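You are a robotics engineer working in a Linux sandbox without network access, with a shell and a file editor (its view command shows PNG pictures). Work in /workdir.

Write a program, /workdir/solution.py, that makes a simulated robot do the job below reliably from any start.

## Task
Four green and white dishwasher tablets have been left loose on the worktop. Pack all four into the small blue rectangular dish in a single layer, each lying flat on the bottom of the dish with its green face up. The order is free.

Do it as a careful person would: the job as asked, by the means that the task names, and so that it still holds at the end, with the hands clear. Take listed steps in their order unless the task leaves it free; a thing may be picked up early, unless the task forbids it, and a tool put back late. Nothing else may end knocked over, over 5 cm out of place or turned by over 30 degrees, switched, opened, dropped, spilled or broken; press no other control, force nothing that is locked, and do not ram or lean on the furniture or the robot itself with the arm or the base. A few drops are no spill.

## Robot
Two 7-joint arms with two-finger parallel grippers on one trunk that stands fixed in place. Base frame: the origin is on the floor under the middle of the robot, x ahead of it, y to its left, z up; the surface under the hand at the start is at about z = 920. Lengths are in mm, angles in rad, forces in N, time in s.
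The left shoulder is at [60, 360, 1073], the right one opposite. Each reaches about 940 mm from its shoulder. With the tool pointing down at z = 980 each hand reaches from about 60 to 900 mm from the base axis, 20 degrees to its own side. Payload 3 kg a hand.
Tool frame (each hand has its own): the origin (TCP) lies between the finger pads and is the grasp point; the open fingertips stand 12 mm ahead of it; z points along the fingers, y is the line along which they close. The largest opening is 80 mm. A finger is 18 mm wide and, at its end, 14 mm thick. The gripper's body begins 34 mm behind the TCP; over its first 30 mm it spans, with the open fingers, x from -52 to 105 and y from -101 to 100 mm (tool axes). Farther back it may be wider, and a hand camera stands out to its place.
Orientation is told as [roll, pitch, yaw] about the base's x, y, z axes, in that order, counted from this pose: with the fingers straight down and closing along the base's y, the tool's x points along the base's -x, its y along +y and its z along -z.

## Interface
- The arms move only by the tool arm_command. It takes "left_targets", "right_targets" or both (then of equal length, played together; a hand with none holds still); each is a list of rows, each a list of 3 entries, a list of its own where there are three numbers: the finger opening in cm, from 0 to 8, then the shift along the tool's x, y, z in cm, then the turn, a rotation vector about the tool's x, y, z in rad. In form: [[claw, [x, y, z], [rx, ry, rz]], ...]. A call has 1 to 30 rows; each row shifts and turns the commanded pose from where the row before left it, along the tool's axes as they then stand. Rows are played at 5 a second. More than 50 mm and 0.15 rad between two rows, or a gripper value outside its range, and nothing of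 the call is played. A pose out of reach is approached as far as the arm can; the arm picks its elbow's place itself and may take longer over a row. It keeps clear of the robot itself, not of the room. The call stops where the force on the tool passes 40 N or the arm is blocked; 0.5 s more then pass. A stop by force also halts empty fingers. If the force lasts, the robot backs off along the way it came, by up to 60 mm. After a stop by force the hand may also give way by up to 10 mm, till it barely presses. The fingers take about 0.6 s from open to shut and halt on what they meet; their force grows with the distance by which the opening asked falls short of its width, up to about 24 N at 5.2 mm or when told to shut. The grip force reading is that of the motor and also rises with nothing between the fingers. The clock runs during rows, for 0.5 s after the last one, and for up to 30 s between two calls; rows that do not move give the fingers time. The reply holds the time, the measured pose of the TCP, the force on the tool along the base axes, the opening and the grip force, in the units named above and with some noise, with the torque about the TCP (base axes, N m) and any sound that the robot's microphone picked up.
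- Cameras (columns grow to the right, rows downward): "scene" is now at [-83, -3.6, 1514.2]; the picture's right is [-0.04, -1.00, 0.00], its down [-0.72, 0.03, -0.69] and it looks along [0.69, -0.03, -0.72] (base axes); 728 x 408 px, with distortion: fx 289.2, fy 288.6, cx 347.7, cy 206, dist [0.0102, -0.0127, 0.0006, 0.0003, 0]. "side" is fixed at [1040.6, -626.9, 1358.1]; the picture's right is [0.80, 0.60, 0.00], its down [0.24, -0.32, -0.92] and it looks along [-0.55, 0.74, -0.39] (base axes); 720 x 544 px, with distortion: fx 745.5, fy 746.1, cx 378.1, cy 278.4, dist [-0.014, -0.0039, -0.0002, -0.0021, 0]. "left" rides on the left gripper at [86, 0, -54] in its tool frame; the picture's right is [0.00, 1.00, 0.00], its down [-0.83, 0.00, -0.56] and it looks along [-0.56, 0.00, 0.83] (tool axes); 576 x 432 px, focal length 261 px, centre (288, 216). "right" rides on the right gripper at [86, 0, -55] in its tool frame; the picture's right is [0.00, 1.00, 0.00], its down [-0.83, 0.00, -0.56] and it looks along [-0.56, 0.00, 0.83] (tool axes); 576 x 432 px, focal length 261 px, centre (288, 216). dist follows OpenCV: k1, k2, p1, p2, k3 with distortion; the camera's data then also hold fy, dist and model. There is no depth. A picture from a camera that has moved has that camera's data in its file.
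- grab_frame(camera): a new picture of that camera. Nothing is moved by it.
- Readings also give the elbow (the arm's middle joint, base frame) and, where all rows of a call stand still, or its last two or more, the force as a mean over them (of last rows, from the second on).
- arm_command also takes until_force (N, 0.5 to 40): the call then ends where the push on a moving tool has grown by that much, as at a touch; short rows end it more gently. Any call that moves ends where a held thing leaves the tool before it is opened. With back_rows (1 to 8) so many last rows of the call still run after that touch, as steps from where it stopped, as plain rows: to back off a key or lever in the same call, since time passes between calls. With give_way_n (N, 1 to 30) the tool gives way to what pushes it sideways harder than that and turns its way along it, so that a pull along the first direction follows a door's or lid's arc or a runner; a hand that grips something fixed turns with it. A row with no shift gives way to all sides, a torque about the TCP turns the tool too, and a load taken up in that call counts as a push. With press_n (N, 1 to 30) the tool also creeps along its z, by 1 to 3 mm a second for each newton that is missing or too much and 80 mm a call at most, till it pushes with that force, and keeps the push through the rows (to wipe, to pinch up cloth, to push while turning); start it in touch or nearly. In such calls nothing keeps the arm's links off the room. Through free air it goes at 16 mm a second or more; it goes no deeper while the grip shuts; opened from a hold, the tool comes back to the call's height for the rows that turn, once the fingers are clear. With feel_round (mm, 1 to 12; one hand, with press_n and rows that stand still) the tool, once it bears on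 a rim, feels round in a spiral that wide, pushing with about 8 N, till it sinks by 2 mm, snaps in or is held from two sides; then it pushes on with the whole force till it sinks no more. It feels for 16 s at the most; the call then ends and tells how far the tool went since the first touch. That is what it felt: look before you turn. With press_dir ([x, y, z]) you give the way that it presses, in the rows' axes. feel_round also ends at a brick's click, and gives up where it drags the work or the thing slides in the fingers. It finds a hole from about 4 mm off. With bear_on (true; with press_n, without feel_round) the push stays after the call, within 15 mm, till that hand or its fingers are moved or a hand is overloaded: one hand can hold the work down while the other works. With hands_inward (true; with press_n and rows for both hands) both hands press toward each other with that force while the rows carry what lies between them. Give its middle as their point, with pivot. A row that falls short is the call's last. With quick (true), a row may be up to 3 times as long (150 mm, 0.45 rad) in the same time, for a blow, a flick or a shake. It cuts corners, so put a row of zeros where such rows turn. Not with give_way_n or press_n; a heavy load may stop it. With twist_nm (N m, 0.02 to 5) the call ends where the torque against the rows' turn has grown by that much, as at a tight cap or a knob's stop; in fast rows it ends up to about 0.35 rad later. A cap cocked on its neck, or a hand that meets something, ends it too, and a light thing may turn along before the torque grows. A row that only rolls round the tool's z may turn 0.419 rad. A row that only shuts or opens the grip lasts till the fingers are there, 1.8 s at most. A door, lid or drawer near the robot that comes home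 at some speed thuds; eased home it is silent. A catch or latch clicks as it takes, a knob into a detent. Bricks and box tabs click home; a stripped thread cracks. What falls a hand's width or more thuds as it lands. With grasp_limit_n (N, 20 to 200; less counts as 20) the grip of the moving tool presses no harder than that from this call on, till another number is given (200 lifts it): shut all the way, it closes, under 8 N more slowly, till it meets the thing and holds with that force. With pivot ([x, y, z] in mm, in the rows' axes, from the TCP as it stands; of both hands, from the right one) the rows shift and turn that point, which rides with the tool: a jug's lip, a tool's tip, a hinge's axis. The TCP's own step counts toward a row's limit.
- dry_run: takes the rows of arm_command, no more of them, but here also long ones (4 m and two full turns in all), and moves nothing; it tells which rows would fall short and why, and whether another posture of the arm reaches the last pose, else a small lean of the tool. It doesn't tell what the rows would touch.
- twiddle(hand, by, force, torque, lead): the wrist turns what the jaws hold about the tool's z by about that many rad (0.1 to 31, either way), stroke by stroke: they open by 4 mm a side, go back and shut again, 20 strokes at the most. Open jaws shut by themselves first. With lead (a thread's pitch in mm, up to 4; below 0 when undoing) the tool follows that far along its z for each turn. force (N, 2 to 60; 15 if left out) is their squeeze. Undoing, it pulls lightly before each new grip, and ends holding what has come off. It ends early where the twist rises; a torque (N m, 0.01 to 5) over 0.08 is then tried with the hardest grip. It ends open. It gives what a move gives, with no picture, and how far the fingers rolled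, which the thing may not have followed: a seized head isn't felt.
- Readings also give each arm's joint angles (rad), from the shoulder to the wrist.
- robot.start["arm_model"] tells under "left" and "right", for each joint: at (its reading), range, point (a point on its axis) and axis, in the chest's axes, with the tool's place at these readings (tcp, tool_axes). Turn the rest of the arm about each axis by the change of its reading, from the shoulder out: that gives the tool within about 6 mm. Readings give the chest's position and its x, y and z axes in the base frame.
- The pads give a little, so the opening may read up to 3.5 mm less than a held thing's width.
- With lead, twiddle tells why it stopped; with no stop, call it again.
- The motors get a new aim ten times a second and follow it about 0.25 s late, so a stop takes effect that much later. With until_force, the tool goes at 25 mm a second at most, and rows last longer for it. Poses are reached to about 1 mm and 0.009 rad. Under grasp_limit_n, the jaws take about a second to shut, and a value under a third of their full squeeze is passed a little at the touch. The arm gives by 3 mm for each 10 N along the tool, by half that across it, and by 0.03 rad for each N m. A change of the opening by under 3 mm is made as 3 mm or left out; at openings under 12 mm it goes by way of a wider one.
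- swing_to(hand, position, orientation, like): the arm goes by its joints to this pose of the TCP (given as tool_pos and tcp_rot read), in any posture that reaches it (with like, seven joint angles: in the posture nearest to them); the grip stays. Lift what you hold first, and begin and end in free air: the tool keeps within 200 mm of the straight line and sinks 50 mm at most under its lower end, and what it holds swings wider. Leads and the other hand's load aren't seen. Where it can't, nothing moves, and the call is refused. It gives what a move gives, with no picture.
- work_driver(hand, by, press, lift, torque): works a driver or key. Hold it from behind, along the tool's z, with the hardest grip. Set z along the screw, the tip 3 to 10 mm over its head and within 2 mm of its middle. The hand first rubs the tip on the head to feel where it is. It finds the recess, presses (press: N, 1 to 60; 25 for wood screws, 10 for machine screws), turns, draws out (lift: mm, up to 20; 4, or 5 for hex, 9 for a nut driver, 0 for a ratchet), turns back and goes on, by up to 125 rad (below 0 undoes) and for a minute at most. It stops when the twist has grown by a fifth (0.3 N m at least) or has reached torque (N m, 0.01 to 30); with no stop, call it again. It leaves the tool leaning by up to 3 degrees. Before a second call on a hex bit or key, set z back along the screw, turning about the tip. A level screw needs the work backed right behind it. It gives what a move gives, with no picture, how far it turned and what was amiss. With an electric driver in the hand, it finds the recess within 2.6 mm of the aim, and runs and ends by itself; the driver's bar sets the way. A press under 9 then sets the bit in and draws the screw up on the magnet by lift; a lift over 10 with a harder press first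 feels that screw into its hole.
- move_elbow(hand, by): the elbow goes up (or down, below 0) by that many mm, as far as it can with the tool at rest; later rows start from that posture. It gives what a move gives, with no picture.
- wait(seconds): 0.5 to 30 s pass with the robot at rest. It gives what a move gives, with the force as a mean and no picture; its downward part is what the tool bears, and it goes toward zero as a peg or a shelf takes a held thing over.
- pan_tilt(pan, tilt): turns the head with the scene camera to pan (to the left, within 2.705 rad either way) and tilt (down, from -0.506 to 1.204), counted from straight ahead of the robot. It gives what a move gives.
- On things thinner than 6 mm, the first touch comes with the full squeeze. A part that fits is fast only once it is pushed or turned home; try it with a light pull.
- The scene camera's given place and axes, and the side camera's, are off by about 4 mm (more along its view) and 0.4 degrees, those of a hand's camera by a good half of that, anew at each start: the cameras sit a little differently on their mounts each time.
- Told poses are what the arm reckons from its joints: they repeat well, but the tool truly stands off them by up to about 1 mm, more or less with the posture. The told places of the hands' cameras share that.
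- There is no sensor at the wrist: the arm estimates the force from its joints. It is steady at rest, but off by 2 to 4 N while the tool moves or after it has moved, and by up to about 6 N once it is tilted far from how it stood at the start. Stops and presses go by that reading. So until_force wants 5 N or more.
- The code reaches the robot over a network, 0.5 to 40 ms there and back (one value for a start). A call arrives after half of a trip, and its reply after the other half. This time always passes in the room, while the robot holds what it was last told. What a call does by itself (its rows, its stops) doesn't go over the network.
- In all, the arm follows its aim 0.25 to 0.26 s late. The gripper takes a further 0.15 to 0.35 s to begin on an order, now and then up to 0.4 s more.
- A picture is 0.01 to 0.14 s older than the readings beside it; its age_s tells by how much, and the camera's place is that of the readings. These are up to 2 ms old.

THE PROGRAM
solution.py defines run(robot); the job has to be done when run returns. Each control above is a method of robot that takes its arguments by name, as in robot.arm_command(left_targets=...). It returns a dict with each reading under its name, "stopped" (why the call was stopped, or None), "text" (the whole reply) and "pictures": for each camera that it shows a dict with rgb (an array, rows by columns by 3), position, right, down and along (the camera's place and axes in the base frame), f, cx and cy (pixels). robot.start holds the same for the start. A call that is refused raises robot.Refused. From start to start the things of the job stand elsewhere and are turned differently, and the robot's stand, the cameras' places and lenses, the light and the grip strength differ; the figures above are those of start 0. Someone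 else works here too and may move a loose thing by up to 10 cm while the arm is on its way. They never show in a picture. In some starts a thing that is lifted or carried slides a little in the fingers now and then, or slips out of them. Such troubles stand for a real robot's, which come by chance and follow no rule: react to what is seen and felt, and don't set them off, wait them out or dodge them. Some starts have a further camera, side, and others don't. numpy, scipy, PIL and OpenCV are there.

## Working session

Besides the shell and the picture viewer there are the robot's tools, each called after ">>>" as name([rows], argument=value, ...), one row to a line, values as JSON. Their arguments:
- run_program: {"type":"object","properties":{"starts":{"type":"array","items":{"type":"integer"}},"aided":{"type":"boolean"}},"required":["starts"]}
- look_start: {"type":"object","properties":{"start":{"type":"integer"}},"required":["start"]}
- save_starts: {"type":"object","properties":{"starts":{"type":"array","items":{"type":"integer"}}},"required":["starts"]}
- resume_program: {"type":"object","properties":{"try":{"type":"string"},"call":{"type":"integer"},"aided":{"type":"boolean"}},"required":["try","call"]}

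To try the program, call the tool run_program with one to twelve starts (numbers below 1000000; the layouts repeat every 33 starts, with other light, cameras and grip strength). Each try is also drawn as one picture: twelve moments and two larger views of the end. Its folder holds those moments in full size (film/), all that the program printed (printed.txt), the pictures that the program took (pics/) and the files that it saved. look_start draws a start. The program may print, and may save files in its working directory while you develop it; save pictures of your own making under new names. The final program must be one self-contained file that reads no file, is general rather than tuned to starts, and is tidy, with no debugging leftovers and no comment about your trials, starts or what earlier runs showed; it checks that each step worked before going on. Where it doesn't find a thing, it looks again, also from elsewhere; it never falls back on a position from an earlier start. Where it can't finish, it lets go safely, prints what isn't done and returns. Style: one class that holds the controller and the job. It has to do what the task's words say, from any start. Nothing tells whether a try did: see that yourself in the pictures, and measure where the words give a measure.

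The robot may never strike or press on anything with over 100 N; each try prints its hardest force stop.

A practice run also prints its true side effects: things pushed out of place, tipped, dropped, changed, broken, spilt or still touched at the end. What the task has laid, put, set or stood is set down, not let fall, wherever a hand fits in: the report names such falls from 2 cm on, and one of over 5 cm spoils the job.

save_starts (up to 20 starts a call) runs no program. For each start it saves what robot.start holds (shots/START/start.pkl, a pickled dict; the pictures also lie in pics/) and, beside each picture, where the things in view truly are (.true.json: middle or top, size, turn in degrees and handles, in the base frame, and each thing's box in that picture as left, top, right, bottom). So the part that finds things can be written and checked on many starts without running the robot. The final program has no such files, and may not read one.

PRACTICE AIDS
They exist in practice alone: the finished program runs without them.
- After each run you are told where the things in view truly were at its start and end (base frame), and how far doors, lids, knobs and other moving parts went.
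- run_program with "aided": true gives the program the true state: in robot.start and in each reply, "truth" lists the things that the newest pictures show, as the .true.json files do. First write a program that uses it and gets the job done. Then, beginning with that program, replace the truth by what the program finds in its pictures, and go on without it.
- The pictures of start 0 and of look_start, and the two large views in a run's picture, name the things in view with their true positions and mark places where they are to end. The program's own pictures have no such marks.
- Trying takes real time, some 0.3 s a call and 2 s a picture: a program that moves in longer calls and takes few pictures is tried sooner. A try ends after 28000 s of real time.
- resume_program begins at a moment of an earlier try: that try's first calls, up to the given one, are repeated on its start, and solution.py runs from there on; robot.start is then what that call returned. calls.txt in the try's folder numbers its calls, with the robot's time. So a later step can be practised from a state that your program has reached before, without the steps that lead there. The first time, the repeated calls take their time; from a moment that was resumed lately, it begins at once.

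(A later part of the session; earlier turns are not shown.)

```bash
cd /workdir; sed -n 1,480p dev/main.py
```

```text
"""Pack four dishwasher tablets flat, green face up and in one layer into the blue dish.

Lengths are in mm, angles in rad, all in the base frame unless told otherwise.
A hand pose is (x, y, z, yaw, pitch): the camera looks along the heading `yaw`, the fingers
close across it, and `pitch` leans them forward about their closing line.
A place of the dish or of a tablet is (x, y, yaw), with `yaw` along its long side.
"""
from itertools import product
from types import SimpleNamespace as Record

import cv2
import numpy as np
from scipy import ndimage
from scipy.optimize import least_squares
from scipy.spatial.transform import Rotation

# The things of the job.
COUNT = 4
WORKTOP = 920.0
LENGTH, WIDTH, THICKNESS = SIZE = np.array([35.0, 25.0, 13.0])
DISH_OUTSIDE = (65.0, 45.0, 14.5)  # half length, half width, corner radius
DISH_INSIDE = (62.0, 42.0, 11.5)
DISH_FLOOR, DISH_RIM = WORKTOP + 4.0, WORKTOP + 28.0

# The robot.
SIDE = {"left": 1, "right": -1}
CAMERA = np.array([86.0, 0.0, -54.5])
MAX_STRETCH = 706.0  # shoulder to wrist, a little short of a straight arm
MAX_CROSSING = 170.0  # over the middle, towards the other hand
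YAW_RANGE = (-3.3, 1.75)  # of the left hand, counted from the line away from its shoulder
PITCHES = {0.0: 0.0, -0.21: 0.008, 0.21: 0.015, -0.42: 0.03, 0.42: 0.06}  # with their costs
ROLL_PITCHES = (0.52, 0.35, 0.2, 0.0, -0.2, -0.4, -0.6, -0.8)  # for righting a tablet
TIP_GAP = 2.5  # fingertips above the underside of a held tablet
RELEASE_GAP = 2.0  # between pad and tablet on letting go
HOVER = 45.0
GUARD_FORCE = 8.0

# The map of what stands on the worktop.
CELL, LEVEL = 2.0, 4.0
MAP_ORIGIN = np.array([280.0, -500.0, WORKTOP])
MAP_SHAPE = (36, 500, 400)  # levels, y, x
OVERHANG = 18  # nothing begins in mid-air above this level
FAR = 40.0  # clearances are not told apart beyond this

# Margins.
MIN_CLEARANCE = 5.0
GOOD_MARGIN, MIN_MARGIN = 3.0, 1.0
DISH_SHIFT, DISH_TURN = 38.0, 0.3
MAX_SLIDE = 13.0  # of a tablet in the fingers, with the tilt that may come of it
MAX_STEPS = 40


def rotation(yaw, pitch=0.0):
    """The tool's axes as columns."""
    cy, sy, cp, sp = np.cos(yaw), np.sin(yaw), np.cos(pitch), np.sin(pitch)
    return np.array([[-cy * cp, -sy, cy * sp], [-sy * cp, cy, sy * sp], [-sp, 0.0, -cp]])


def heading(yaw):
    return np.array([np.cos(yaw), np.sin(yaw)])


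def to_world(place, points):
    """Points given in the frame of a place (x, y, yaw); a third column is left as it is."""
    points = np.array(points, float)
    c, s = heading(place[2])
    points[..., :2] = points[..., :2] @ [[c, s], [-s, c]] + place[:2]
    return points


def lying(place, base, shape):
    """The points of a shape that stands at a place and height."""
    return to_world(place, shape) + [0, 0, base]


def to_local(place, points):
    c, s = heading(place[2])
    return (np.asarray(points)[..., :2] - place[:2]) @ [[c, -s], [s, c]]


def half_turn(angle):
    """The smallest turn that looks the same on a rectangle."""
    return (angle + np.pi / 2) % np.pi - np.pi / 2


def place_gap(a, b, radius):
    """How far a thing of that radius is moved from one place to the other."""
    return np.hypot(*(a[:2] - b[:2])) + radius * abs(half_turn(a[2] - b[2]))


def ring(half_length, half_width, radius, z, count=5):
    """Points round a rectangle with rounded corners."""
    angle = np.linspace(0, np.pi / 2, count)
    arc = [half_length - radius, half_width - radius] + radius * heading(angle).T
    loop = np.vstack([arc, arc[::-1] * [-1, 1], -arc, arc[::-1] * [1, -1]])
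    return np.c_[loop, np.full(len(loop), z)]


def ring_distance(points, half_length, half_width, radius):
    """Signed distance to a rectangle with rounded corners, negative inside."""
    a = np.abs(points[..., 0]) - half_length + radius
    b = np.abs(points[..., 1]) - half_width + radius
    return np.hypot(np.maximum(a, 0), np.maximum(b, 0)) + np.minimum(np.maximum(a, b), 0) - radius


def hull_distance(points, corners):
    """Signed distance to the convex hull of the corners, negative inside."""
    hull = corners[cv2.convexHull(corners.astype(np.float32), returnPoints=False)[:, 0]]
    edges = np.roll(hull, -1, 0) - hull
    normals = edges[:, ::-1] * [1, -1] / np.linalg.norm(edges, axis=1)[:, None]
    return (points @ normals.T - (hull * normals).sum(1)).max(1)


def box_edges(low, high, step=10.0):
    """Points along the edges of a box."""
    low, high = np.minimum(low, high), np.maximum(low, high)
    axes = [np.linspace(a, b, int(np.ceil((b - a) / step)) + 1) for a, b in zip(low, high)]
    points = np.stack(np.meshgrid(*axes), -1).reshape(-1, 3)
    return points[((points == low) | (points == high)).sum(1) >= 2]


def tablet_surface(step):
    """Patches that cover a tablet: their middles (from its own), and their normals scaled by their areas."""
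    counts = np.ceil(SIZE / step).astype(int)
    cells = np.array(list(product(*map(range, counts))))
    middles, normals = [], []
    for axis, sign in product(range(3), (-1, 1)):
        face = (cells[cells[:, axis] == 0] + 0.5) / counts - 0.5
        face[:, axis] = sign / 2
        middles.append(face * SIZE)
        normals.append(np.tile(sign * np.eye(3)[axis] * SIZE.prod() / SIZE[axis] / len(face), (len(face), 1)))
    return np.vstack(middles), np.vstack(normals)


def box_gap(a, b):
    """Gap between rectangles (x, y, cos, sin, half length, half width); arrays broadcast."""
    dx, dy = b[0] - a[0], b[1] - a[1]
    c, s = np.abs(a[2] * b[2] + a[3] * b[3]), np.abs(a[2] * b[3] - a[3] * b[2])
    gaps = []
    for p, q in ((a, b), (b, a)):
        gaps.append(np.abs(dx * p[2] + dy * p[3]) - p[4] - q[4] * c - q[5] * s)
        gaps.append(np.abs(dy * p[2] - dx * p[3]) - p[5] - q[4] * s - q[5] * c)
    return np.maximum(np.maximum(gaps[0], gaps[1]), np.maximum(gaps[2], gaps[3]))


def risk(margin, scale=1.5):
    """A cost that is 1 at a touch and falls off quickly with the margin."""
    ratio = margin / scale
    return np.exp(-np.clip(ratio, 0, 30)) - np.minimum(ratio, 0)


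DISH_SHAPE = np.vstack([ring(65.2, 45.2, 13.9, DISH_RIM - 1.7, 7), ring(63.8, 43.8, 12.5, WORKTOP + 2, 7)])
TABLET_SHAPE = np.vstack([ring(15.2, 10.2, 1.0, THICKNESS, 3)] + [ring(17.3, 12.3, 2.3, z, 3) for z in (11.1, 8.3, 1.0)])
GREEN_SHAPE = TABLET_SHAPE[:36]
TOP_FACE = np.array(list(product(np.linspace(-16, 16, 9), np.linspace(-11, 11, 9), [THICKNESS])))
BLOCK = box_edges(-SIZE / 2, SIZE / 2, 7.0)
BODY = np.vstack([
    box_edges((-20, -101, -34), (20, 101, -35), 12), box_edges((-28, -103, -64), (28, 103, -65), 25),
    box_edges((-52, -17, -45), (-30, 17, -80), 18),
    CAMERA + box_edges((-13, -13, 0), (13, 13, -26), 13) @ [[0, 1, 0], [-0.83, 0, -0.56], [-0.56, 0, 0.83]]])


class TabletPacker:
    """Finds the dish and the tablets with the hand cameras, and packs one tablet after another."""

    def __init__(self, robot):
        self.robot = robot
        self.readings = robot.start
        self.aim = {hand: self.measured(hand) for hand in SIDE}
        self.pose = {hand: np.r_[self.aim[hand][0], robot.start[hand + "_tcp_rot"][2], 0.0] for hand in SIDE}
        self.opening = {hand: 80.0 for hand in SIDE}
        self.mount = {hand: np.zeros(6) for hand in SIDE}
        self.held = None
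        self.dish = None
        self.dish_slid = np.zeros(3)  # by the robot, in all
        self.tablets = []
        self.failures = []
        self.last_spot = None
        self.hand = "left"
        self.front_edge = self.find_front_edge(robot.start["pictures"]["scene"])
        self.clear_map()
        self.random = np.random.default_rng(0)

    # ------------------------------------------------------------------ moving

    def measured(self, hand):
        turn = Rotation.from_euler("xyz", self.readings[hand + "_tcp_rot"]).as_matrix()
        return np.array(self.readings[hand + "_tool_pos"], float), turn @ rotation(0.0)

    def move(self, hand, *goals, opening=None, step=35.0, **options):
        """Goes straight from pose to pose. True if the last one was reached without a stop."""
        if opening is not None:
            self.opening[hand] = opening
        poses = [self.pose[hand]]
        for goal in goals:
            way = goal - poses[-1]
            count = int(np.ceil(max(np.linalg.norm(way[:3]) / step, np.linalg.norm(way[3:]) / 0.13) - 1e-6))
            if count > 0:
                poses += list(np.linspace(poses[-1], goal, count + 1)[1:]) + [goal]
        poses = poses[1:] or poses
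        for first in range(0, len(poses), 30):
            if not self.play(hand, poses[first:first + 30], options):
                return False
        return True

    def play(self, hand, poses, options):
        """Sends poses as rows, and keeps track of the pose that the arm is aiming at."""
        position, axes = self.aim[hand]
        rows = []
        for pose in poses:
            new_axes = rotation(*pose[3:])
            shift = axes.T @ (pose[:3] - position) / 10
            turn = Rotation.from_matrix(axes.T @ new_axes).as_rotvec()
            rows.append([self.opening[hand] / 10, shift.tolist(), turn.tolist()])
            position, axes = pose[:3], new_axes
        self.readings = self.robot.arm_command(**{hand + "_targets": rows}, **options)
        true_position, true_axes = self.measured(hand)
        error = Rotation.from_matrix(axes.T @ true_axes)
        on_track = np.linalg.norm(true_position - position) < 2.5 and error.magnitude() < 0.02
        if on_track and not self.readings["stopped"]:
            drift = Rotation.from_rotvec(0.3 * error.as_rotvec()).as_matrix()
            self.aim[hand] = (position + 0.3 * (true_position - position), axes @ drift)
            self.pose[hand] = poses[-1].copy()
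            return True
        near = min([self.pose[hand], *poses], key=lambda pose: np.linalg.norm(pose[:3] - true_position)
                   + 100 * np.linalg.norm(rotation(*pose[3:]) - true_axes))
        yaw = near[3] + half_turn(np.arctan2(-true_axes[0, 1], true_axes[1, 1]) - near[3])
        self.aim[hand] = (true_position, true_axes)
        self.pose[hand] = np.r_[true_position, yaw, np.arcsin(-true_axes[2, 0])]
        return False

    def grip(self, hand, opening):
        """Moves the fingers alone and tells their opening."""
        self.move(hand, opening=opening)
        return self.readings[hand + "_grip_width"]

    def lower(self, hand, goal):
        """Lines up over the goal and comes down on it, stopping at a touch."""
        above = np.r_[goal[:2], self.pose[hand][2], goal[3:]]
        return self.move(hand, above) and self.move(hand, goal, step=5.0, until_force=GUARD_FORCE)

    def rise(self, hand, by):
        return self.move(hand, self.pose[hand] + [0, 0, by, 0, 0], step=20.0)

    def travel(self, hand, goal, opening=None):
        """Takes the hand to a pose by a clear way, with the other hand out of the way."""
        self.hand = hand
        for other in SIDE:
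            if other != hand:
                self.park(other)
        return self.move(hand, *self.route(hand, goal), opening=opening, step=25.0 if self.held else 40.0)

    def park(self, hand):
        goal = np.array([380.0, SIDE[hand] * 480.0, WORKTOP + 200, 0.0, 0.0])
        if np.linalg.norm(self.pose[hand] - goal) > 1:
            self.move(hand, *self.route(hand, goal), step=45.0)

    # ------------------------------------------------------------------ reach and clearance

    @staticmethod
    def stretch(hand, position, axes):
        """Distance from the shoulder to the wrist."""
        offset = position - 207 * axes[:, 2] - [60.0, SIDE[hand] * 360.0, 1073.0]
        along = offset @ axes[:, 2]
        return np.hypot(along, np.sqrt((offset ** 2).sum(-1) - along ** 2) - 88)

    @staticmethod
    def wrist_yaw(hand, position, yaw):
        """The yaw, by whole turns within the wrist's range if it can be, and whether it is."""
        outward = np.arctan2(position[..., 1] - SIDE[hand] * 360.0, position[..., 0] - 60.0)
        twist = (SIDE[hand] * (yaw - outward) - YAW_RANGE[0]) % (2 * np.pi) + YAW_RANGE[0]
        return outward + SIDE[hand] * twist, twist <= YAW_RANGE[1]

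    def reaches(self, hand, position, yaw, pitch):
        """Whether the hand gets to that pose and to the one that hovers over it."""
        stretch = self.stretch(hand, position + [0, 0, HOVER], rotation(yaw, pitch))
        own_side = SIDE[hand] * position[..., 1] > -MAX_CROSSING
        return (stretch < MAX_STRETCH) & own_side & self.wrist_yaw(hand, position, yaw)[1]

    @staticmethod
    def fingers(opening):
        """Points on both fingers in the tool frame."""
        levels = np.array([12.0, 8, 4, 0, -4, -8, -12, -17, -22, -28, -34])
        thicknesses = np.interp(-levels, (-12, 9, 26), (14, 18, 27))
        widths = np.interp(-levels, (9, 26), (9, 11))
        finger = np.array([(side * width, opening / 2 + share * thickness, z)
                           for z, thickness, width in zip(levels, thicknesses, widths)
                           for side, share in ((-1, 0), (-1, 0.5), (-1, 1), (0, 1), (1, 1), (1, 0.5), (1, 0))])
        return np.vstack([finger, finger * [1, -1, 1]])

    @staticmethod
    def grip_offset(pitch, yaw):
        """From the middle of a tablet's underside to the TCP that holds it."""
        depth = 12 * np.cos(pitch) + 9 * abs(np.sin(pitch))
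        return np.r_[-7 * np.sin(pitch) * heading(yaw), TIP_GAP + depth]

    def clearance(self, points, dish=None, tablets=()):
        """Least distance of points (..., n, 3) from the mapped things, the dish and the tablets."""
        if self.distances is None:
            self.distances = self.map_distances()
        index = np.rint((points - MAP_ORIGIN) / [CELL, CELL, LEVEL]).astype(np.int32)
        z, y, x = (np.clip(index[..., 2 - k], 0, MAP_SHAPE[k] - 1) for k in range(3))
        gaps = np.where(index[..., 2] < MAP_SHAPE[0], self.distances[z, y, x], FAR)
        low = points[..., 2] < DISH_RIM + 20
        near, nearest = points[low], gaps[low]
        if dish is not None:
            local = to_local(dish, near)
            beside = np.maximum(ring_distance(local, *DISH_OUTSIDE), -ring_distance(local, *DISH_INSIDE))
            nearest = np.minimum(nearest, np.hypot(np.maximum(beside, 0), np.maximum(near[:, 2] - DISH_RIM, 0)))
        for tablet in tablets:
            beside = ring_distance(to_local(tablet.place, near), LENGTH / 2, WIDTH / 2, 0)
            above = near[:, 2] - tablet.base - THICKNESS
            nearest = np.minimum(nearest, np.hypot(np.maximum(beside, 0), np.maximum(above, 0)))
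        gaps[low] = nearest
        return gaps.min(-1)

    def route(self, hand, goal):
        """The lowest and shortest clear way to a pose, or else the clearest one."""
        shape = [BODY, self.fingers(self.opening[hand])]
        if self.held and self.held.hand == hand:
            shape.append(self.held.envelope)
        shape = np.vstack(shape)
        known = {}

        def leg(a, b):
            """The least clearance on a straight stretch, and the sum of its risks."""
            key = (a.tobytes(), b.tobytes())
            if key not in known:
                count = int(np.linalg.norm(b[:3] - a[:3]) / 8 + np.linalg.norm(b[3:] - a[3:]) / 0.07) + 2
                poses = [(pose[:3], rotation(*pose[3:])) for pose in np.linspace(a, b, count)]
                excess = max(self.stretch(hand, *pose) for pose in poses) - MAX_STRETCH - 6
                if excess > 0:
                    known[key] = (-excess, 100 + excess)
                else:
                    points = np.array([position + shape @ axes.T for position, axes in poses])
                    gaps = self.clearance(points, self.dish, self.tablets)
                    known[key] = (gaps.min(), risk(gaps, 3.0).sum())
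            return known[key]

        start = self.pose[hand]
        detours = [np.zeros(5)] + [np.r_[length * heading(angle), 0, 0, 0]
                                   for length in (60, 130) for angle in (np.pi, 2.4, -2.4)]
        tried = []
        for level in DISH_RIM + np.array([24, 33, 45, 60, 80, 105, 130]):
            up, over = (np.r_[pose[:2], max(pose[2], level), pose[3:]] for pose in (start, goal))
            ways = [[up, up + a, over + b, over, goal] for a, b in product(detours, detours)]
            ways.sort(key=lambda way: np.linalg.norm(np.diff(way, axis=0)[:, :3], axis=1).sum())
            needed = np.clip(min(leg(up, up)[0], leg(goal, goal)[0]) - 1, 3, MIN_CLEARANCE + 3)
            for way in ways:
                gaps, risks = zip(*(leg(a, b) for a, b in zip(way, way[1:])))
                if min(gaps) >= needed:
                    return way
                tried.append((sum(risks), way))
        return min(tried, key=lambda option: option[0])[1]

    # ------------------------------------------------------------------ pictures

    @staticmethod
    def classify(picture):
        """Masks of the wood, the green and the blue; the wood's own tint tells the colour cast."""
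        rgb = cv2.GaussianBlur(picture["rgb"].astype(np.float32), (0, 0), 0.8)
        red, green, blue = np.moveaxis(np.log(rgb + 4), 2, 0)
        warm, yellow = red - green, green - blue
        brown = (warm > 0.05) & (warm < 0.45) & (yellow > 0.15) & (yellow < 0.7)
        usual = [np.median(value[brown]) for value in (warm, yellow, green)] if brown.mean() > 0.03 else (0.2, 0.3, 5)
        warmer, yellower, lighter = warm - usual[0], yellow - usual[1], green - usual[2]
        is_wood = (np.abs(warmer - 0.3 * yellower) < 0.09) & (yellower > -0.08) & (yellower < 0.3) & (lighter > -1.3)
        glaring = (rgb[..., 1] > 215) & (yellow > -0.005)
        is_green = (warm < -0.12) & (glaring | ((warmer < -0.38) & (yellower - 0.85 * warmer > 0.22)))
        is_green &= rgb[..., 1] > 0.45 * cv2.dilate(rgb[..., 1] * is_green, np.ones((17, 17)))
        is_blue = ~is_green & (warm + yellow < -0.06) & (warmer + yellower < -0.6) & (warmer < -0.28) & (lighter > -2)
        return Record(wood=cv2.morphologyEx(is_wood.astype(np.uint8), cv2.MORPH_CLOSE, np.ones((3, 3))),
                      green=is_green.astype(np.uint8), blue=is_blue.astype(np.uint8),
                      greenness=rgb @ np.float32([-1, 2, -1]), blueness=rgb @ np.float32([-1, 0, 1]))

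    def find_front_edge(self, picture):
        """The x of the worktop's front edge, from the head camera."""
        wood = self.classify(picture).wood
        rows, columns = np.nonzero(cv2.morphologyEx(wood, cv2.MORPH_OPEN, np.ones((5, 5))))
        rays = (picture["along"] + np.outer((columns - picture["cx"]) / picture["f"], picture["right"])
                + np.outer((rows - picture["cy"]) / picture["f"], picture["down"]))
        rays = rays[rays[:, 2] < -0.1]
        spots = picture["position"] + rays * (WORKTOP - picture["position"][2]) / rays[:, 2:]
        counts, edges = np.histogram(spots[np.abs(spots[:, 1]) < 200, 0], np.arange(330.0, 700.0, 10.0))
        return edges[np.argmax(counts > 0.4 * counts.max())]

    def make_view(self, hand, picture):
        view = Record(hand=hand, picture=picture, tool=self.measured(hand),
                      opening=self.readings[hand + "_grip_width"], **vars(self.classify(picture)))
        self.aim_view(view)
        return view

    def camera_matrix(self, view, mount):
        picture = view.picture
        axes = np.array([picture["right"], picture["down"], picture["along"]])
        lens = np.array([[picture["f"], 0, picture["cx"] - 0.5], [0, picture["f"], picture["cy"] - 0.5], [0, 0, 1]])
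        turn = Rotation.from_rotvec(mount[3:] / 500).as_matrix()
        return lens @ turn @ np.c_[axes, -axes @ picture["position"] - mount[:3]]

    def aim_view(self, view):
        """Applies the camera's calibration, and masks what the hand itself hides."""
        view.matrix = self.camera_matrix(view, self.mount[view.hand])
        position, axes = view.tool
        view.hidden = np.ones_like(view.wood)
        view.hidden[3:-14, 3:-3] = 0
        for finger in np.split(self.fingers(view.opening), 2):
            view.hidden |= self.silhouette(view, position + finger @ axes.T, 6)
        if self.held and self.held.hand == view.hand:
            view.hidden |= self.silhouette(view, position + self.held.envelope @ axes.T, 8)

    @staticmethod
    def project(matrix, points):
        image = points @ matrix[:, :3].T + matrix[:, 3]
        return image[..., :2] / np.maximum(image[..., 2:], 1.0)

    @staticmethod
    def plane_matrix(view, z):
        """From (x, y, 1) on a level plane to the picture."""
        return np.c_[view.matrix[:, :2], view.matrix[:, 2] * z + view.matrix[:, 3]]

    def unproject(self, view, pixels, z):
        spots = np.c_[pixels, np.ones(len(pixels))] @ np.linalg.inv(self.plane_matrix(view, z)).T
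        return spots[:, :2] / np.maximum(spots[:, 2:], 1e-5)

    def silhouette(self, view, points, grow=0):
        mask = np.zeros_like(view.wood)
        hull = cv2.convexHull(np.rint(np.clip(self.project(view.matrix, points), -9e3, 9e3)).astype(np.int32))
        cv2.fillConvexPoly(mask, hull, 1)
        if grow:
            cv2.polylines(mask, [hull], True, 1, 2 * grow)
        return mask

    def shown(self, view, points, hidden):
        """The share of these points that the view shows."""
        pixels = np.clip(np.rint(self.project(view.matrix, points)), 0, np.array(hidden.shape[::-1]) - 1).astype(int)
        return np.mean(hidden[pixels[:, 1], pixels[:, 0]] == 0)

    def blobs(self, view, mask, z, least_area, reach):
        """Patches of a mask that could lie on the worktop near the camera, with their area in mm2."""
        found = []
        for contour in cv2.findContours(mask, cv2.RETR_EXTERNAL, cv2.CHAIN_APPROX_NONE)[0]:
            if cv2.contourArea(contour) < 25:
                continue
            spots = self.unproject(view, contour[:, 0], z)
            middle = spots.mean(0)
            area = cv2.contourArea(spots.astype(np.float32))
            distance = np.linalg.norm(np.r_[middle, z] - view.picture["position"])
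            on_worktop = self.front_edge - 15 < middle[0] < self.front_edge + 520 and abs(middle[1]) < 450
            if on_worktop and area > least_area and distance < reach and np.ptp(spots, axis=0).max() < 230:
                found.append(Record(contour=contour[:, 0], spots=spots, middle=middle, area=area, distance=distance))
        return found

    @staticmethod
    def edge_points(contour, strength, hidden):
        """Points of a contour, moved onto the steepest fall of the colour, without the hidden ones."""
        tangents = (np.roll(contour, -3, 0) - np.roll(contour, 3, 0)).astype(float)
        normals = tangents[:, ::-1] * [-1, 1] / (np.linalg.norm(tangents, axis=1)[:, None] + 1e-9)
        keep = np.flatnonzero(hidden[contour[:, 1], contour[:, 0]] == 0)
        keep = keep[::max(len(keep) // 70, 1)]
        points, normals = contour[keep], normals[keep]
        steps = np.arange(-2.5, 4.6, 0.5)
        across = points[:, None] + steps[:, None] * normals[:, None]
        profile = ndimage.map_coordinates(strength, [across[..., 1], across[..., 0]], order=1, mode="nearest")
        fall = profile[:, :-2] - profile[:, 2:]
        weight = np.maximum(fall - 0.6 * fall.max(1, keepdims=True), 0) + 1e-9
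        return points + (weight @ steps[1:-1] / weight.sum(1))[:, None] * normals

    def dish_misfit(self, matrix, points, place):
        """In pixels. The outer wall mirrors the wood, so an outline across it counts for little."""
        corners = self.project(matrix, to_world(place, DISH_SHAPE))
        whole = hull_distance(points, corners)
        rim = np.minimum(hull_distance(points, corners[:len(corners) // 2]), 0)
        return np.maximum(whole, 0) + 0.8 * rim + 0.2 * np.minimum(whole, 0)

    def tablet_misfit(self, matrix, points, shape):
        """In pixels. Where the green seems to end on a side depends on the light, so it counts for little."""
        corners = self.project(matrix, shape)
        top, green, whole = (hull_distance(points, corners[:count]) for count in (24, 36, 48))
        return 0.75 * (np.maximum(whole, 0) + np.minimum(top, 0)) + 0.25 * green
```

```bash
cd /workdir; sed -n 480,960p dev/main.py
```

```text
    @staticmethod
    def fit(misfit, seed, scale):
        """A robust fit; `spread` tells how loosely the outline fixes it, in mm."""
        seed, scale = np.asarray(seed, float), np.asarray(scale, float)
        values = np.zeros(len(seed))
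        for tolerance in (4.0, 1.0):
            result = least_squares(lambda v: misfit(seed + v * scale), values, loss="cauchy", f_scale=tolerance,
                                   x_scale=3.0, xtol=1e-3, ftol=1e-4, max_nfev=25)
            values = result.x
        firmness = np.linalg.eigvalsh(result.jac.T @ result.jac)[0]
        return Record(values=seed + values * scale, cost=result.cost, errors=np.abs(result.fun),
                      spread=1 / np.sqrt(max(firmness, 1e-6)))

    @staticmethod
    def tolerance(view, blob, length):
        """How many pixels an outline may be off: that length at the blob's distance, or the blur."""
        return max(1.4, length * view.picture["f"] / blob.distance)

    def find_dish(self, view):
        """The dish's place in this view, or None."""
        blobs = self.blobs(view, view.blue, DISH_RIM - 8, 150, 620)
        main = max(blobs, key=lambda blob: blob.area, default=None)
        if main is None or main.area < 2500:
            return None
        blobs = [blob for blob in blobs if np.hypot(*(blob.middle - main.middle)) < 110]
        hidden = view.hidden | cv2.dilate(view.green, np.ones((7, 7)))
        points = np.vstack([self.edge_points(blob.contour, view.blueness, hidden) for blob in blobs])
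        if len(points) < 25:
            return None
        points = points[hull_distance(points, points) > -3]
        middle, _, angle = cv2.minAreaRect(np.vstack([blob.spots for blob in blobs]).astype(np.float32))

        def misfit(place):
            return self.dish_misfit(view.matrix, points, place)

        def matches(fit, slack):
            inside = self.silhouette(view, to_world(fit.values, DISH_SHAPE)) > view.hidden
            close = fit.errors < self.tolerance(view, main, slack)
            return close.mean() > 0.6 and inside.any() and view.wood[inside].mean() < 0.08

        seeds = [np.r_[middle, np.radians(angle + turn)] for turn in (0, 45, 90, 135)]
        best = min((self.fit(misfit, seed, (1, 1, 1 / 60)) for seed in seeds + ([] if self.dish is None else [self.dish])),
                   key=lambda fit: fit.cost)
        rim = lying(best.values, DISH_RIM, box_edges((-63, -43, 0), (63, 43, 1)))
        sight = view.picture["position"] - rim.mean(0)
        whole = self.shown(view, rim, view.hidden) > 0.7 and sight[2] > 0.6 * np.linalg.norm(sight)
        if whole and best.spread < 1.5 and matches(best, 1.0):
            return Record(place=best.values, points=points, base=None)
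        # A part of the dish, seen from right over it, is enough to confirm a known place.
        if self.dish is not None and np.hypot(*(view.tool[0] - self.dish)[:2]) < 70:
            best = self.fit(lambda place: np.r_[misfit(place), (place - self.dish) * [0.7, 0.7, 40]], self.dish, (1, 1, 1 / 60))
            if place_gap(best.values, self.dish, 60) < 7 and matches(best, 2.2):
                return Record(place=(best.values + self.dish) / 2, points=points, base=None)
        return None

    def base_at(self, spot):
        """The height on which a tablet rests there."""
        inside = self.dish is not None and ring_distance(to_local(self.dish, spot), *DISH_OUTSIDE) < 0
        return DISH_FLOOR if inside else WORKTOP

    def behind_wall(self, view):
        """Pixels where the dish's near wall hides its inside."""
        if self.dish is None:
            return np.zeros_like(view.wood)
        opening = self.silhouette(view, to_world(self.dish, ring(*DISH_INSIDE, DISH_RIM)))
        whole = self.silhouette(view, to_world(self.dish, DISH_SHAPE))
        return (whole > cv2.erode(opening, np.ones((7, 7)))).astype(np.uint8)

    def seed_tablets(self, view, blob, hidden, z):
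        """Rough places of the tablets that fill a green patch, which may show several."""
        size = int(np.ptp(blob.spots, axis=0).max() / 2) + 25
        patch = cv2.drawContours(np.zeros_like(view.wood), [blob.contour], 0, 1, -1) & view.green
        votes = np.where(patch, 1, np.where(hidden, 0, -1)).astype(np.float32)
        corner = blob.middle - size
        matrix = self.plane_matrix(view, z) @ [[1, 0, corner[0]], [0, 1, corner[1]], [0, 0, 1]]
        votes = cv2.warpPerspective(votes, matrix, (2 * size, 2 * size), flags=cv2.WARP_INVERSE_MAP | cv2.INTER_LINEAR)
        cells, stamp_cells = (np.moveaxis(np.mgrid[span, span][::-1], 0, -1) for span in (slice(2 * size), slice(-25, 26)))
        yaws = np.arange(0, np.pi, np.pi / 20)
        stamps = []
        for yaw in yaws:
            depth = ring_distance(to_local((0, 0, yaw), stamp_cells), LENGTH / 2, WIDTH / 2, 3)
            inside, border = depth < 0, (depth > 1) & (depth < 4)
            stamps.append((inside / inside.sum() - 0.3 * border / border.sum()).astype(np.float32))
        seeds = []
        while len(seeds) < COUNT:
            scores = np.array([cv2.filter2D(votes, -1, stamp, borderType=cv2.BORDER_CONSTANT) for stamp in stamps])
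            turn, row, column = np.unravel_index(scores.argmax(), scores.shape)
            if scores.max() < 0.6:
                break
            seeds.append(np.r_[corner + [column, row], yaws[turn]])
            votes[ring_distance(to_local((column, row, yaws[turn]), cells), LENGTH / 2, WIDTH / 2, 0) < 0] = -1
        return seeds

    def find_tablets(self, view):
        """The tablets that lie flat and green side up in this view."""
        hidden = view.hidden | self.behind_wall(view)
        found = []
        for blob in self.blobs(view, view.green, WORKTOP + THICKNESS, 300, 480):
            base = self.base_at(blob.middle)
            points = self.edge_points(blob.contour, view.greenness, hidden)
            seeds = self.seed_tablets(view, blob, hidden, base + THICKNESS - 1)
            if not seeds or len(points) < 15:
                continue

            def misfits(values):
                return np.array([self.tablet_misfit(view.matrix, points, lying(place, base, TABLET_SHAPE))
                                 for place in values.reshape(-1, 3)])

            starts = [seeds] if len(seeds) > 1 else [seeds, [seeds[0] + [0, 0, np.pi / 2]]]
            best = min((self.fit(lambda values: misfits(values).min(0), np.ravel(start), (1, 1, 1 / 20) * len(start))
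                        for start in starts), key=lambda fit: fit.cost)
            owner = misfits(best.values).argmin(0)
            close = best.errors < self.tolerance(view, blob, 0.65)
            for k, place in enumerate(best.values.reshape(-1, 3)):
                mine = owner == k
                whole = self.shown(view, lying(place, base, TOP_FACE), hidden) > 0.75
                if whole and mine.sum() >= 12 and close[mine].mean() > 0.7 and best.spread < 1.5:
                    found.append(Record(place=place, base=base, points=points[mine]))
        return found

    def leftovers(self, view):
        """For each pixel, how well it suits the white and the green of a tablet that is not yet known."""
        hidden = view.hidden.copy()
        for tablet in self.tablets:
            hidden |= self.silhouette(view, lying(tablet.place, tablet.base, TABLET_SHAPE), 1)
        ground = (view.wood | view.blue) > view.green
        white = np.where(ground | view.green, -1.0, 1.0)
        green = np.where(view.green, 1.0, np.where(ground, -1.0, -0.3))
        return [np.where(hidden, -0.2, vote).astype(np.float32) for vote in (white, green)]

    def sample(self, view, picture, points, blur):
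        columns, rows = np.moveaxis(self.project(view.matrix, points), -1, 0)
        return ndimage.map_coordinates(cv2.GaussianBlur(picture, (0, 0), blur), [rows, columns], order=1, cval=-0.2)

    def in_sight(self, view, points):
        """Whether the line of sight to these points passes over the dish's wall."""
        sight = view.picture["position"] - points
        crossing = points + sight * np.maximum(DISH_RIM - points[..., 2:], 0) / sight[..., 2:]
        start, end = (ring_distance(to_local(self.dish, spots), *DISH_INSIDE) < 1.5 for spots in (points, crossing))
        return start == end

    def stray_scores(self, views, votes, middles, turns, step):
        """For poses of a tablet: the area in mm2 that the views bear out, and the area that they should show."""
        patches, normals = tablet_surface(step)
        is_green = patches[:, 2] > 1.8
        patches, normals = (part @ turns.inv().as_matrix() for part in (patches, normals))
        patches += middles[:, None]
        total = extent = 0
        for view, pictures in zip(views, votes):
            sight = view.picture["position"] - middles
            sight /= np.linalg.norm(sight, axis=1)[:, None]
            areas = np.maximum(np.einsum("npi,ni->np", normals, sight), 0) * self.in_sight(view, patches)
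            white, green = (self.sample(view, picture, patches, 0.43 * step) for picture in pictures)
            total += (areas * np.where(is_green, green, white)).sum(1) / len(views)
            extent += areas.sum(1) / len(views)
        sunk = np.maximum(WORKTOP - 1 - patches[..., 2].min(1), 0)
        return total - 25 * sunk, extent

    def find_stray(self, views, near):
        """Middle and axes of a tablet that lies any way up near that spot, from what the views leave unexplained."""
        votes = [self.leftovers(view) for view in views]
        unexplained = [np.float32(np.maximum(*pictures) > 0) for pictures in votes]
        grid = [np.arange(-120.0, 121, 3) + value for value in near] + [WORKTOP + np.arange(7, 40, 4)]
        spots = np.stack(np.meshgrid(*grid), -1).reshape(-1, 3)
        spotlike = np.sort([self.sample(view, picture, spots, 5) - np.abs(self.sample(view, picture, spots, 20))
                            for view, picture in zip(views, unexplained)], 0)
        support = np.where(self.clearance(spots[:, None]) > 3, spotlike[1] + 0.3 * spotlike[0], 0)
        for _ in range(3):
            if support.max() < 0.25:
                break
            seeds = spots[np.argsort(-support)[:40]]
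            stray = self.fit_stray(views, votes, seeds)
            outlines = [[self.silhouette(view, stray.corners, grow) for grow in (6, 3)] for view in views]
            spill = np.mean([picture[outer > inner].sum() / max((outer > inner).sum(), 1)
                             for picture, (outer, inner) in zip(unexplained, outlines)])
            if stray.area > max(130, 0.4 * stray.extent) and spill < 0.55:
                return stray
            support[np.hypot(*(spots - seeds[0])[:, :2].T) < 30] = 0
        return None

    def fit_stray(self, views, votes, seeds):
        """The pose of a tablet that suits the views best, by a random search from these middles."""
        middles = self.random.choice(seeds, 4000)
        turns = Rotation.from_quat(self.random.normal(size=(4000, 4)))
        best = np.argsort(-self.stray_scores(views, votes, middles, turns, 7.0)[0])[:20]
        for jitter in np.geomspace(3.0, 0.3, 24):
            parents = np.repeat(best, 16)
            noise = self.random.normal(0, jitter, (len(parents), 6))
            noise[::16] = 0
            middles, turns = middles[parents] + noise[:, :3], Rotation.from_rotvec(noise[:, 3:] / 14) * turns[parents]
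            areas, extents = self.stray_scores(views, votes, middles, turns, 3.3)
            best = areas.reshape(-1, 16).argmax(1) + 16 * np.arange(len(best))
        k = areas.argmax()
        axes = turns[k].as_matrix()
        return Record(middle=middles[k], axes=axes, corners=middles[k] + BLOCK @ axes.T, area=areas[k], extent=extents[k])

    def calibrate(self, views):
        """Finds how the cameras sit on their mounts, such that all views agree on all things."""
        places, sightings = [], []
        for view in views:
            dish = self.find_dish(view)
            self.dish = dish.place if dish else self.dish
            for thing in ([dish] if dish else []) + self.find_tablets(view):
                known = [k for k, place in enumerate(places) if place_gap(place, thing.place, 20) < 18]
                sightings.append((view, known[0] if known else len(places), thing))
                places += [] if known else [thing.place]
        hands = list(SIDE)

        def misfit(values):
            matrices = {id(view): self.camera_matrix(view, values[6 * hands.index(view.hand):][:6]) for view in views}
            errors = [0.8 * values[:12]]
            for view, k, thing in sightings:
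                place = places[k] + values[12 + 3 * k:][:3] * [1, 1, 1 / 30]
                matrix = matrices[id(view)]
                errors.append(self.tablet_misfit(matrix, thing.points, lying(place, thing.base, TABLET_SHAPE))
                              if thing.base else self.dish_misfit(matrix, thing.points, place))
            return np.concatenate(errors)

        values = np.r_[self.mount["left"], self.mount["right"], np.zeros(3 * len(places))]
        for tolerance in (4.0, 1.0):
            values = least_squares(misfit, values, loss="soft_l1", f_scale=tolerance, x_scale=2.0, max_nfev=12).x
        self.mount = dict(zip(hands, values[:12].reshape(2, 6)))
        for view in views:
            self.aim_view(view)

    # ------------------------------------------------------------------ what is where

    def snap(self, hand):
        return self.make_view(hand, self.robot.grab_frame(camera=hand)["pictures"][hand])

    def look(self, hand):
        view = self.snap(hand)
        self.absorb(view)
        return view

    def absorb(self, view):
        """Brings the dish, the tablets and the map up to date with a view."""
        view.dish = self.find_dish(view)
        if view.dish:
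            self.move_dish(view.dish.place)
        view.tablets = self.find_tablets(view)
        self.tablets = ([tablet for tablet in view.tablets if tablet.base == WORKTOP] + self.packed()
                        + [tablet for tablet in self.loose() if self.may_remain(tablet, view)])
        self.carve(view)

    def may_remain(self, tablet, view):
        """Whether a loose tablet that was known before is neither measured anew nor seen to be gone."""
        if any(np.hypot(*(new.place - tablet.place)[:2]) < 20 for new in view.tablets):
            return False
        top = self.silhouette(view, lying(tablet.place, tablet.base, TOP_FACE))
        shown = top > (view.hidden | self.behind_wall(view))
        return shown.sum() < max(0.7 * top.sum(), 150) or view.green[shown].mean() > 0.6

    def forget(self, tablet):
        self.tablets = [other for other in self.tablets if other is not tablet]

    def move_dish(self, place):
        """Takes a new place of the dish; the tablets in it go along."""
        if self.dish is not None:
            place = np.r_[place[:2], self.dish[2] + half_turn(place[2] - self.dish[2])]
            for tablet in self.packed():
                tablet.place = np.r_[to_world(place, to_local(self.dish, tablet.place)),
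                                     tablet.place[2] + place[2] - self.dish[2]]
        self.dish = place

    def packed(self):
        return [tablet for tablet in self.tablets if tablet.base == DISH_FLOOR]

    def loose(self):
        return [tablet for tablet in self.tablets if tablet.base == WORKTOP]

    def clear_map(self):
        self.seen = np.zeros(MAP_SHAPE, bool)
        self.free = np.zeros(MAP_SHAPE, bool)
        self.cover = np.zeros(MAP_SHAPE[1:], int)  # votes that something hides the worktop there
        self.distances = None

    def doubtful(self, view):
        """Pixels that tell of no obstacle: they look past the worktop's edge, or may show a tablet."""
        pixels = np.indices(view.wood.shape)[::-1].reshape(2, -1).T
        beyond = self.unproject(view, pixels, WORKTOP)[:, 0] < self.front_edge + 25
        mask = beyond.reshape(view.wood.shape).astype(np.uint8)
        outlines = [to_world(tablet.place, TABLET_SHAPE)[:, :2] for tablet in self.tablets]
        outlines += [blob.spots for blob in self.blobs(view, view.green, WORKTOP + THICKNESS, 50, 900)
                     if blob.area < COUNT * LENGTH * WIDTH]
        for outline in outlines:
            block = [np.c_[outline, np.full(len(outline), z)] for z in (WORKTOP, DISH_FLOOR + THICKNESS)]
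            mask |= self.silhouette(view, np.vstack(block), 6)
        return mask

    def carve(self, view):
        """Marks as free the space through which the camera sees the worktop, the dish or a tablet."""
        ground = view.wood.copy()
        if view.dish:
            ground |= self.silhouette(view, to_world(view.dish.place, DISH_SHAPE), 3)
        for tablet in view.tablets:
            block = np.vstack([ring(20, 15, 3, tablet.base + z, 2) for z in (0, THICKNESS)])
            ground |= self.silhouette(view, to_world(tablet.place, block), 2)
        ground = cv2.morphologyEx(ground, cv2.MORPH_OPEN, np.ones((5, 5)))
        labels = np.where(view.hidden | (self.doubtful(view) > ground), 0, 1 + ground).astype(np.uint8)
        cells = [[CELL, 0, MAP_ORIGIN[0]], [0, CELL, MAP_ORIGIN[1]], [0, 0, 1]]
        rows, columns = np.ogrid[:MAP_SHAPE[1], :MAP_SHAPE[2]]
        for level in range(min(MAP_SHAPE[0], int((view.picture["position"][2] - 40 - WORKTOP) / LEVEL))):
            matrix = self.plane_matrix(view, WORKTOP + level * LEVEL) @ cells
            layer = cv2.warpPerspective(labels, matrix, MAP_SHAPE[:0:-1], flags=cv2.WARP_INVERSE_MAP | cv2.INTER_NEAREST)
            layer[matrix[2, 0] * columns + matrix[2, 2] < -matrix[2, 1] * rows] = 0
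            self.seen[level] |= layer > 0
            self.free[level] |= layer > 1
            if level == 0:
                self.cover += (layer == 1) - 2 * (layer == 2)
        self.distances = None

    def map_distances(self):
        """For each cell of the map, how far it is to the nearest thing that stands on the worktop."""
        solid = self.seen & ~self.free
        solid[:, :, :int((self.front_edge + 45 - MAP_ORIGIN[0]) / CELL)] = False
        solid[OVERHANG:] = np.logical_and.accumulate(solid[OVERHANG:])
        footprint = ((self.cover >= 2) & solid.any(0)).astype(np.uint8)
        footprint = cv2.morphologyEx(footprint, cv2.MORPH_OPEN, np.ones((3, 3)))
        solid &= cv2.distanceTransform(1 - footprint, cv2.DIST_L2, 5) < 22 / CELL
        solid = np.logical_or.accumulate(solid[::-1])[::-1]
        flat = [cv2.distanceTransform((~layer).astype(np.uint8), cv2.DIST_L2, 5).clip(max=FAR) * CELL for layer in solid]
        squares = np.square(flat)
        nearest = np.minimum(squares, FAR ** 2)
        for drop in range(1, int(FAR / LEVEL)):
            np.minimum(nearest[drop:], squares[:-drop] + (drop * LEVEL) ** 2, out=nearest[drop:])
        return np.sqrt(nearest)

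    def viewpoint(self, hand, camera, yaw, pitch):
        """A pose that brings the camera to that point, or as near as the arm reaches."""
        yaw = SIDE[hand] * yaw
        axes = rotation(yaw, pitch)
        position = camera - axes @ CAMERA
        inward = np.r_[60.0 - position[0], SIDE[hand] * 360.0 - position[1], 0.0]
        while self.stretch(hand, position, axes) > MAX_STRETCH - 4:
            position += 0.005 * inward
        return np.r_[position, yaw, pitch]

    def scout_poses(self):
        """Poses from which the hands overlook the worktop, the middle first."""
        for ahead, aside in ((130, 60), (60, 270), (260, 200), (-20, 80)):
            for hand in SIDE:
                camera = np.array([self.front_edge + ahead, SIDE[hand] * aside, WORKTOP + 290])
                yield hand, self.viewpoint(hand, camera, 0.0, -0.2)

    def survey(self, views):
        """Looks at the dish and its surroundings with both hands; calibrates and maps from that."""
        scouts = self.scout_poses()
        blobs = [blob for view in views for blob in self.blobs(view, view.blue, DISH_RIM - 8, 4000, 620)]
        while not blobs:
            hand, pose = next(scouts, (None, None))
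            if hand is None:
                return
            self.travel(hand, pose, opening=80.0)
            views.append(self.snap(hand))
            blobs = self.blobs(views[-1], views[-1].blue, DISH_RIM - 8, 4000, 620)
        middle = max(blobs, key=lambda blob: blob.area / blob.distance).middle
        for hand in ("right", "left"):
            for ahead, aside, height, yaw, pitch in ((-150, 30, 215, 0.0, 0.0), (0, 90, 230, -1.7, 0.0),
                                                     (60, 50, 260, -3.3, -0.42)):
                camera = np.r_[middle + [ahead, SIDE[hand] * aside], WORKTOP + height]
                self.travel(hand, self.viewpoint(hand, camera, yaw, pitch), opening=80.0)
                views.append(self.snap(hand))
                dish = self.find_dish(views[-1])
                middle = dish.place[:2] if dish else middle
        self.dish = None
        self.calibrate(views)
        self.clear_map()
        for view in views:
            self.absorb(view)

    def look_down(self, spot, offsets):
        """Views of a spot from high over it; the offsets of the camera count along and across its heading."""
        options = []
        for hand, yaw in product(SIDE, np.arange(0, 2 * np.pi, np.pi / 8) + self.random.uniform(0, np.pi / 8)):
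            axes = rotation(yaw, -0.42)
            positions = lying((*spot, yaw), WORKTOP + 225, np.c_[offsets, np.zeros(len(offsets))]) - axes @ CAMERA
            yaws, in_range = self.wrist_yaw(hand, positions, yaw)
            in_range &= SIDE[hand] * positions[:, 1] > -MAX_CROSSING
            excess = max(self.stretch(hand, positions, axes).max() - MAX_STRETCH, 0)
            outline = (positions[:, None] + BODY @ axes.T) * [1, 1, 0] + [0, 0, WORKTOP + 130]
            cost = (excess + 1000 * (not in_range.all()) + 3 * risk(self.clearance(outline), 10.0).mean()
                    + 0.3 * abs(yaws[0] - self.pose[hand][3]) + 2 * (hand != self.hand))
            options.append((cost, hand, np.c_[positions, yaws, np.full(len(yaws), -0.42)]))
        _, hand, poses = min(options, key=lambda option: option[0])
        views = []
        for pose in poses:
            self.travel(hand, pose, opening=80.0)
            views.append(self.look(hand))
        return views

    def look_round(self, spot):
        return self.look_down(spot, ((-15, 70), (45, 0), (-15, -70), (-75, 0)))

    def inspect(self):
        """Looks into the dish from two sides. A tablet lies flat if both views put it at the same place."""
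        for _ in range(4):
            if self.dish is None:
                self.survey([])
                continue
            before = self.dish
            views = self.look_down(self.dish[:2], ((-15, 55), (-15, -55)))
            if all(view.dish for view in views) and place_gap(before, self.dish, 60) < 10:
                first, second = ([tablet.place - [*view.dish.place[:2], 0] for tablet in view.tablets
                                  if tablet.base == DISH_FLOOR] for view in views)
                places = [np.r_[self.dish[:2] + (a + b)[:2] / 2, a[2] + half_turn(b[2] - a[2]) / 2]
                          for a, b in product(first, second) if place_gap(a, b, 8) < 2.2]
                self.tablets = self.loose() + [Record(place=place, base=DISH_FLOOR) for place in places]
                return True
            if not any(view.dish for view in views):
                self.survey(views)
        return False

    def examine(self, spot):
        """A close look for missing tablets round a spot. Returns one that does not lie flat and green side up."""
        views = self.look_round(spot)
        while len(self.tablets) < COUNT:
            stray = self.find_stray(views, spot)
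            if stray is None:
                break
            base = self.base_at(stray.middle[:2])
            if stray.axes[2, 2] < np.cos(0.2) or abs(stray.middle[2] - base - THICKNESS / 2) > 3.5:
                return stray
            yaw = np.arctan2(stray.axes[1, 0], stray.axes[0, 0])
            self.tablets.append(Record(place=np.r_[stray.middle[:2], yaw], base=base))
        return None

    # ------------------------------------------------------------------ planning

    def holds(self, spots, base, closing, dish, tablets, pitches=PITCHES):
        """Yields hand, yaw, pitch and cost for the ways to hold tablets that rest at these spots."""
        settled = np.zeros(len(spots), bool)
        for pitch in pitches:
            for yaw in (closing - np.pi / 2, closing + np.pi / 2):
                positions = np.c_[spots, np.full(len(spots), base)] + self.grip_offset(pitch, yaw)
                reach = {hand: self.reaches(hand, positions, yaw, pitch) & ~settled for hand in SIDE}
                some = reach["left"] | reach["right"]
                if not some.any():
                    continue
                gaps = np.zeros(len(spots))
                gaps[some] = self.clearance(positions[some, None] + BODY @ rotation(yaw, pitch).T, dish, tablets)
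                cost = np.where(gaps >= MIN_CLEARANCE, risk(gaps, 3.0) + PITCHES[pitch], np.inf)
                for hand in SIDE:
                    yield hand, yaw, pitch, np.where(reach[hand], cost, np.inf)
                if len(spots) > 1:
                    settled |= cost < PITCHES[pitch] + 0.008

    @staticmethod
    def wall_gap(dish, spots, yaw, pitch, span):
        """How far the fingers stay from the dish's wall when they let go of tablets at these spots."""
        reach = span / 2 + RELEASE_GAP + 16.5
        edges = (-10 - 14 * max(pitch, 0), 10 - 14 * min(pitch, 0))
        corners = to_world((0, 0, yaw), list(product(edges, (-reach, reach))))
        return -ring_distance(to_local(dish, spots[:, None] + corners), *DISH_INSIDE).max(1)

    def slot_choices(self, dish, tablets, step, turns):
        """All ways to set one more tablet into the dish, as rows u, v, closing, span, margin, cost."""
        grid = np.array(list(product(np.arange(-48, 49, step), np.arange(-28, 29, step))), float)
        packed = [(*to_local(self.dish, tablet.place), *heading(tablet.place[2] - self.dish[2]), LENGTH / 2, WIDTH / 2)
                  for tablet in self.packed()]
        choices = [np.zeros((0, 6))]
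        for closing, span in product(np.arange(turns) * np.pi / turns, (WIDTH, LENGTH)):
            slots = np.c_[grid, np.tile([closing, span], (len(grid), 1))]
            spots = to_world(dish, grid)
            tablet, fingers = self.slot_boxes(slots)
            corners = to_world((0, 0, closing), np.array(list(product((-1, 1), (-1, 1)))) * [span, LENGTH + WIDTH - span] / 2)
            gaps = np.array([box_gap(other, box) for other in packed for box in (tablet, fingers)]
                            + [-ring_distance(grid[:, None] + corners, *DISH_INSIDE).max(1)])
            fits = (gaps.min(0) > 0) & (self.wall_gap(dish, spots, dish[2] + closing + np.pi / 2, 0, span) > 0)
            slots, spots, gaps = slots[fits], spots[fits], gaps[:, fits]
            margins, costs = np.zeros(len(spots)), np.full(len(spots), np.inf)
            for _, yaw, pitch, cost in self.holds(spots, DISH_FLOOR, dish[2] + closing, dish, tablets):
                wall = self.wall_gap(dish, spots, yaw, pitch, span)
                cost = cost + risk(wall) + risk(gaps).sum(0)
                margins = np.where(cost < costs, np.minimum(wall, gaps.min(0)), margins)
                costs = np.minimum(cost, costs)
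            choices.append(np.c_[slots, margins, costs][margins > 0])
        return np.vstack(choices).astype(np.float32)

    @staticmethod
```

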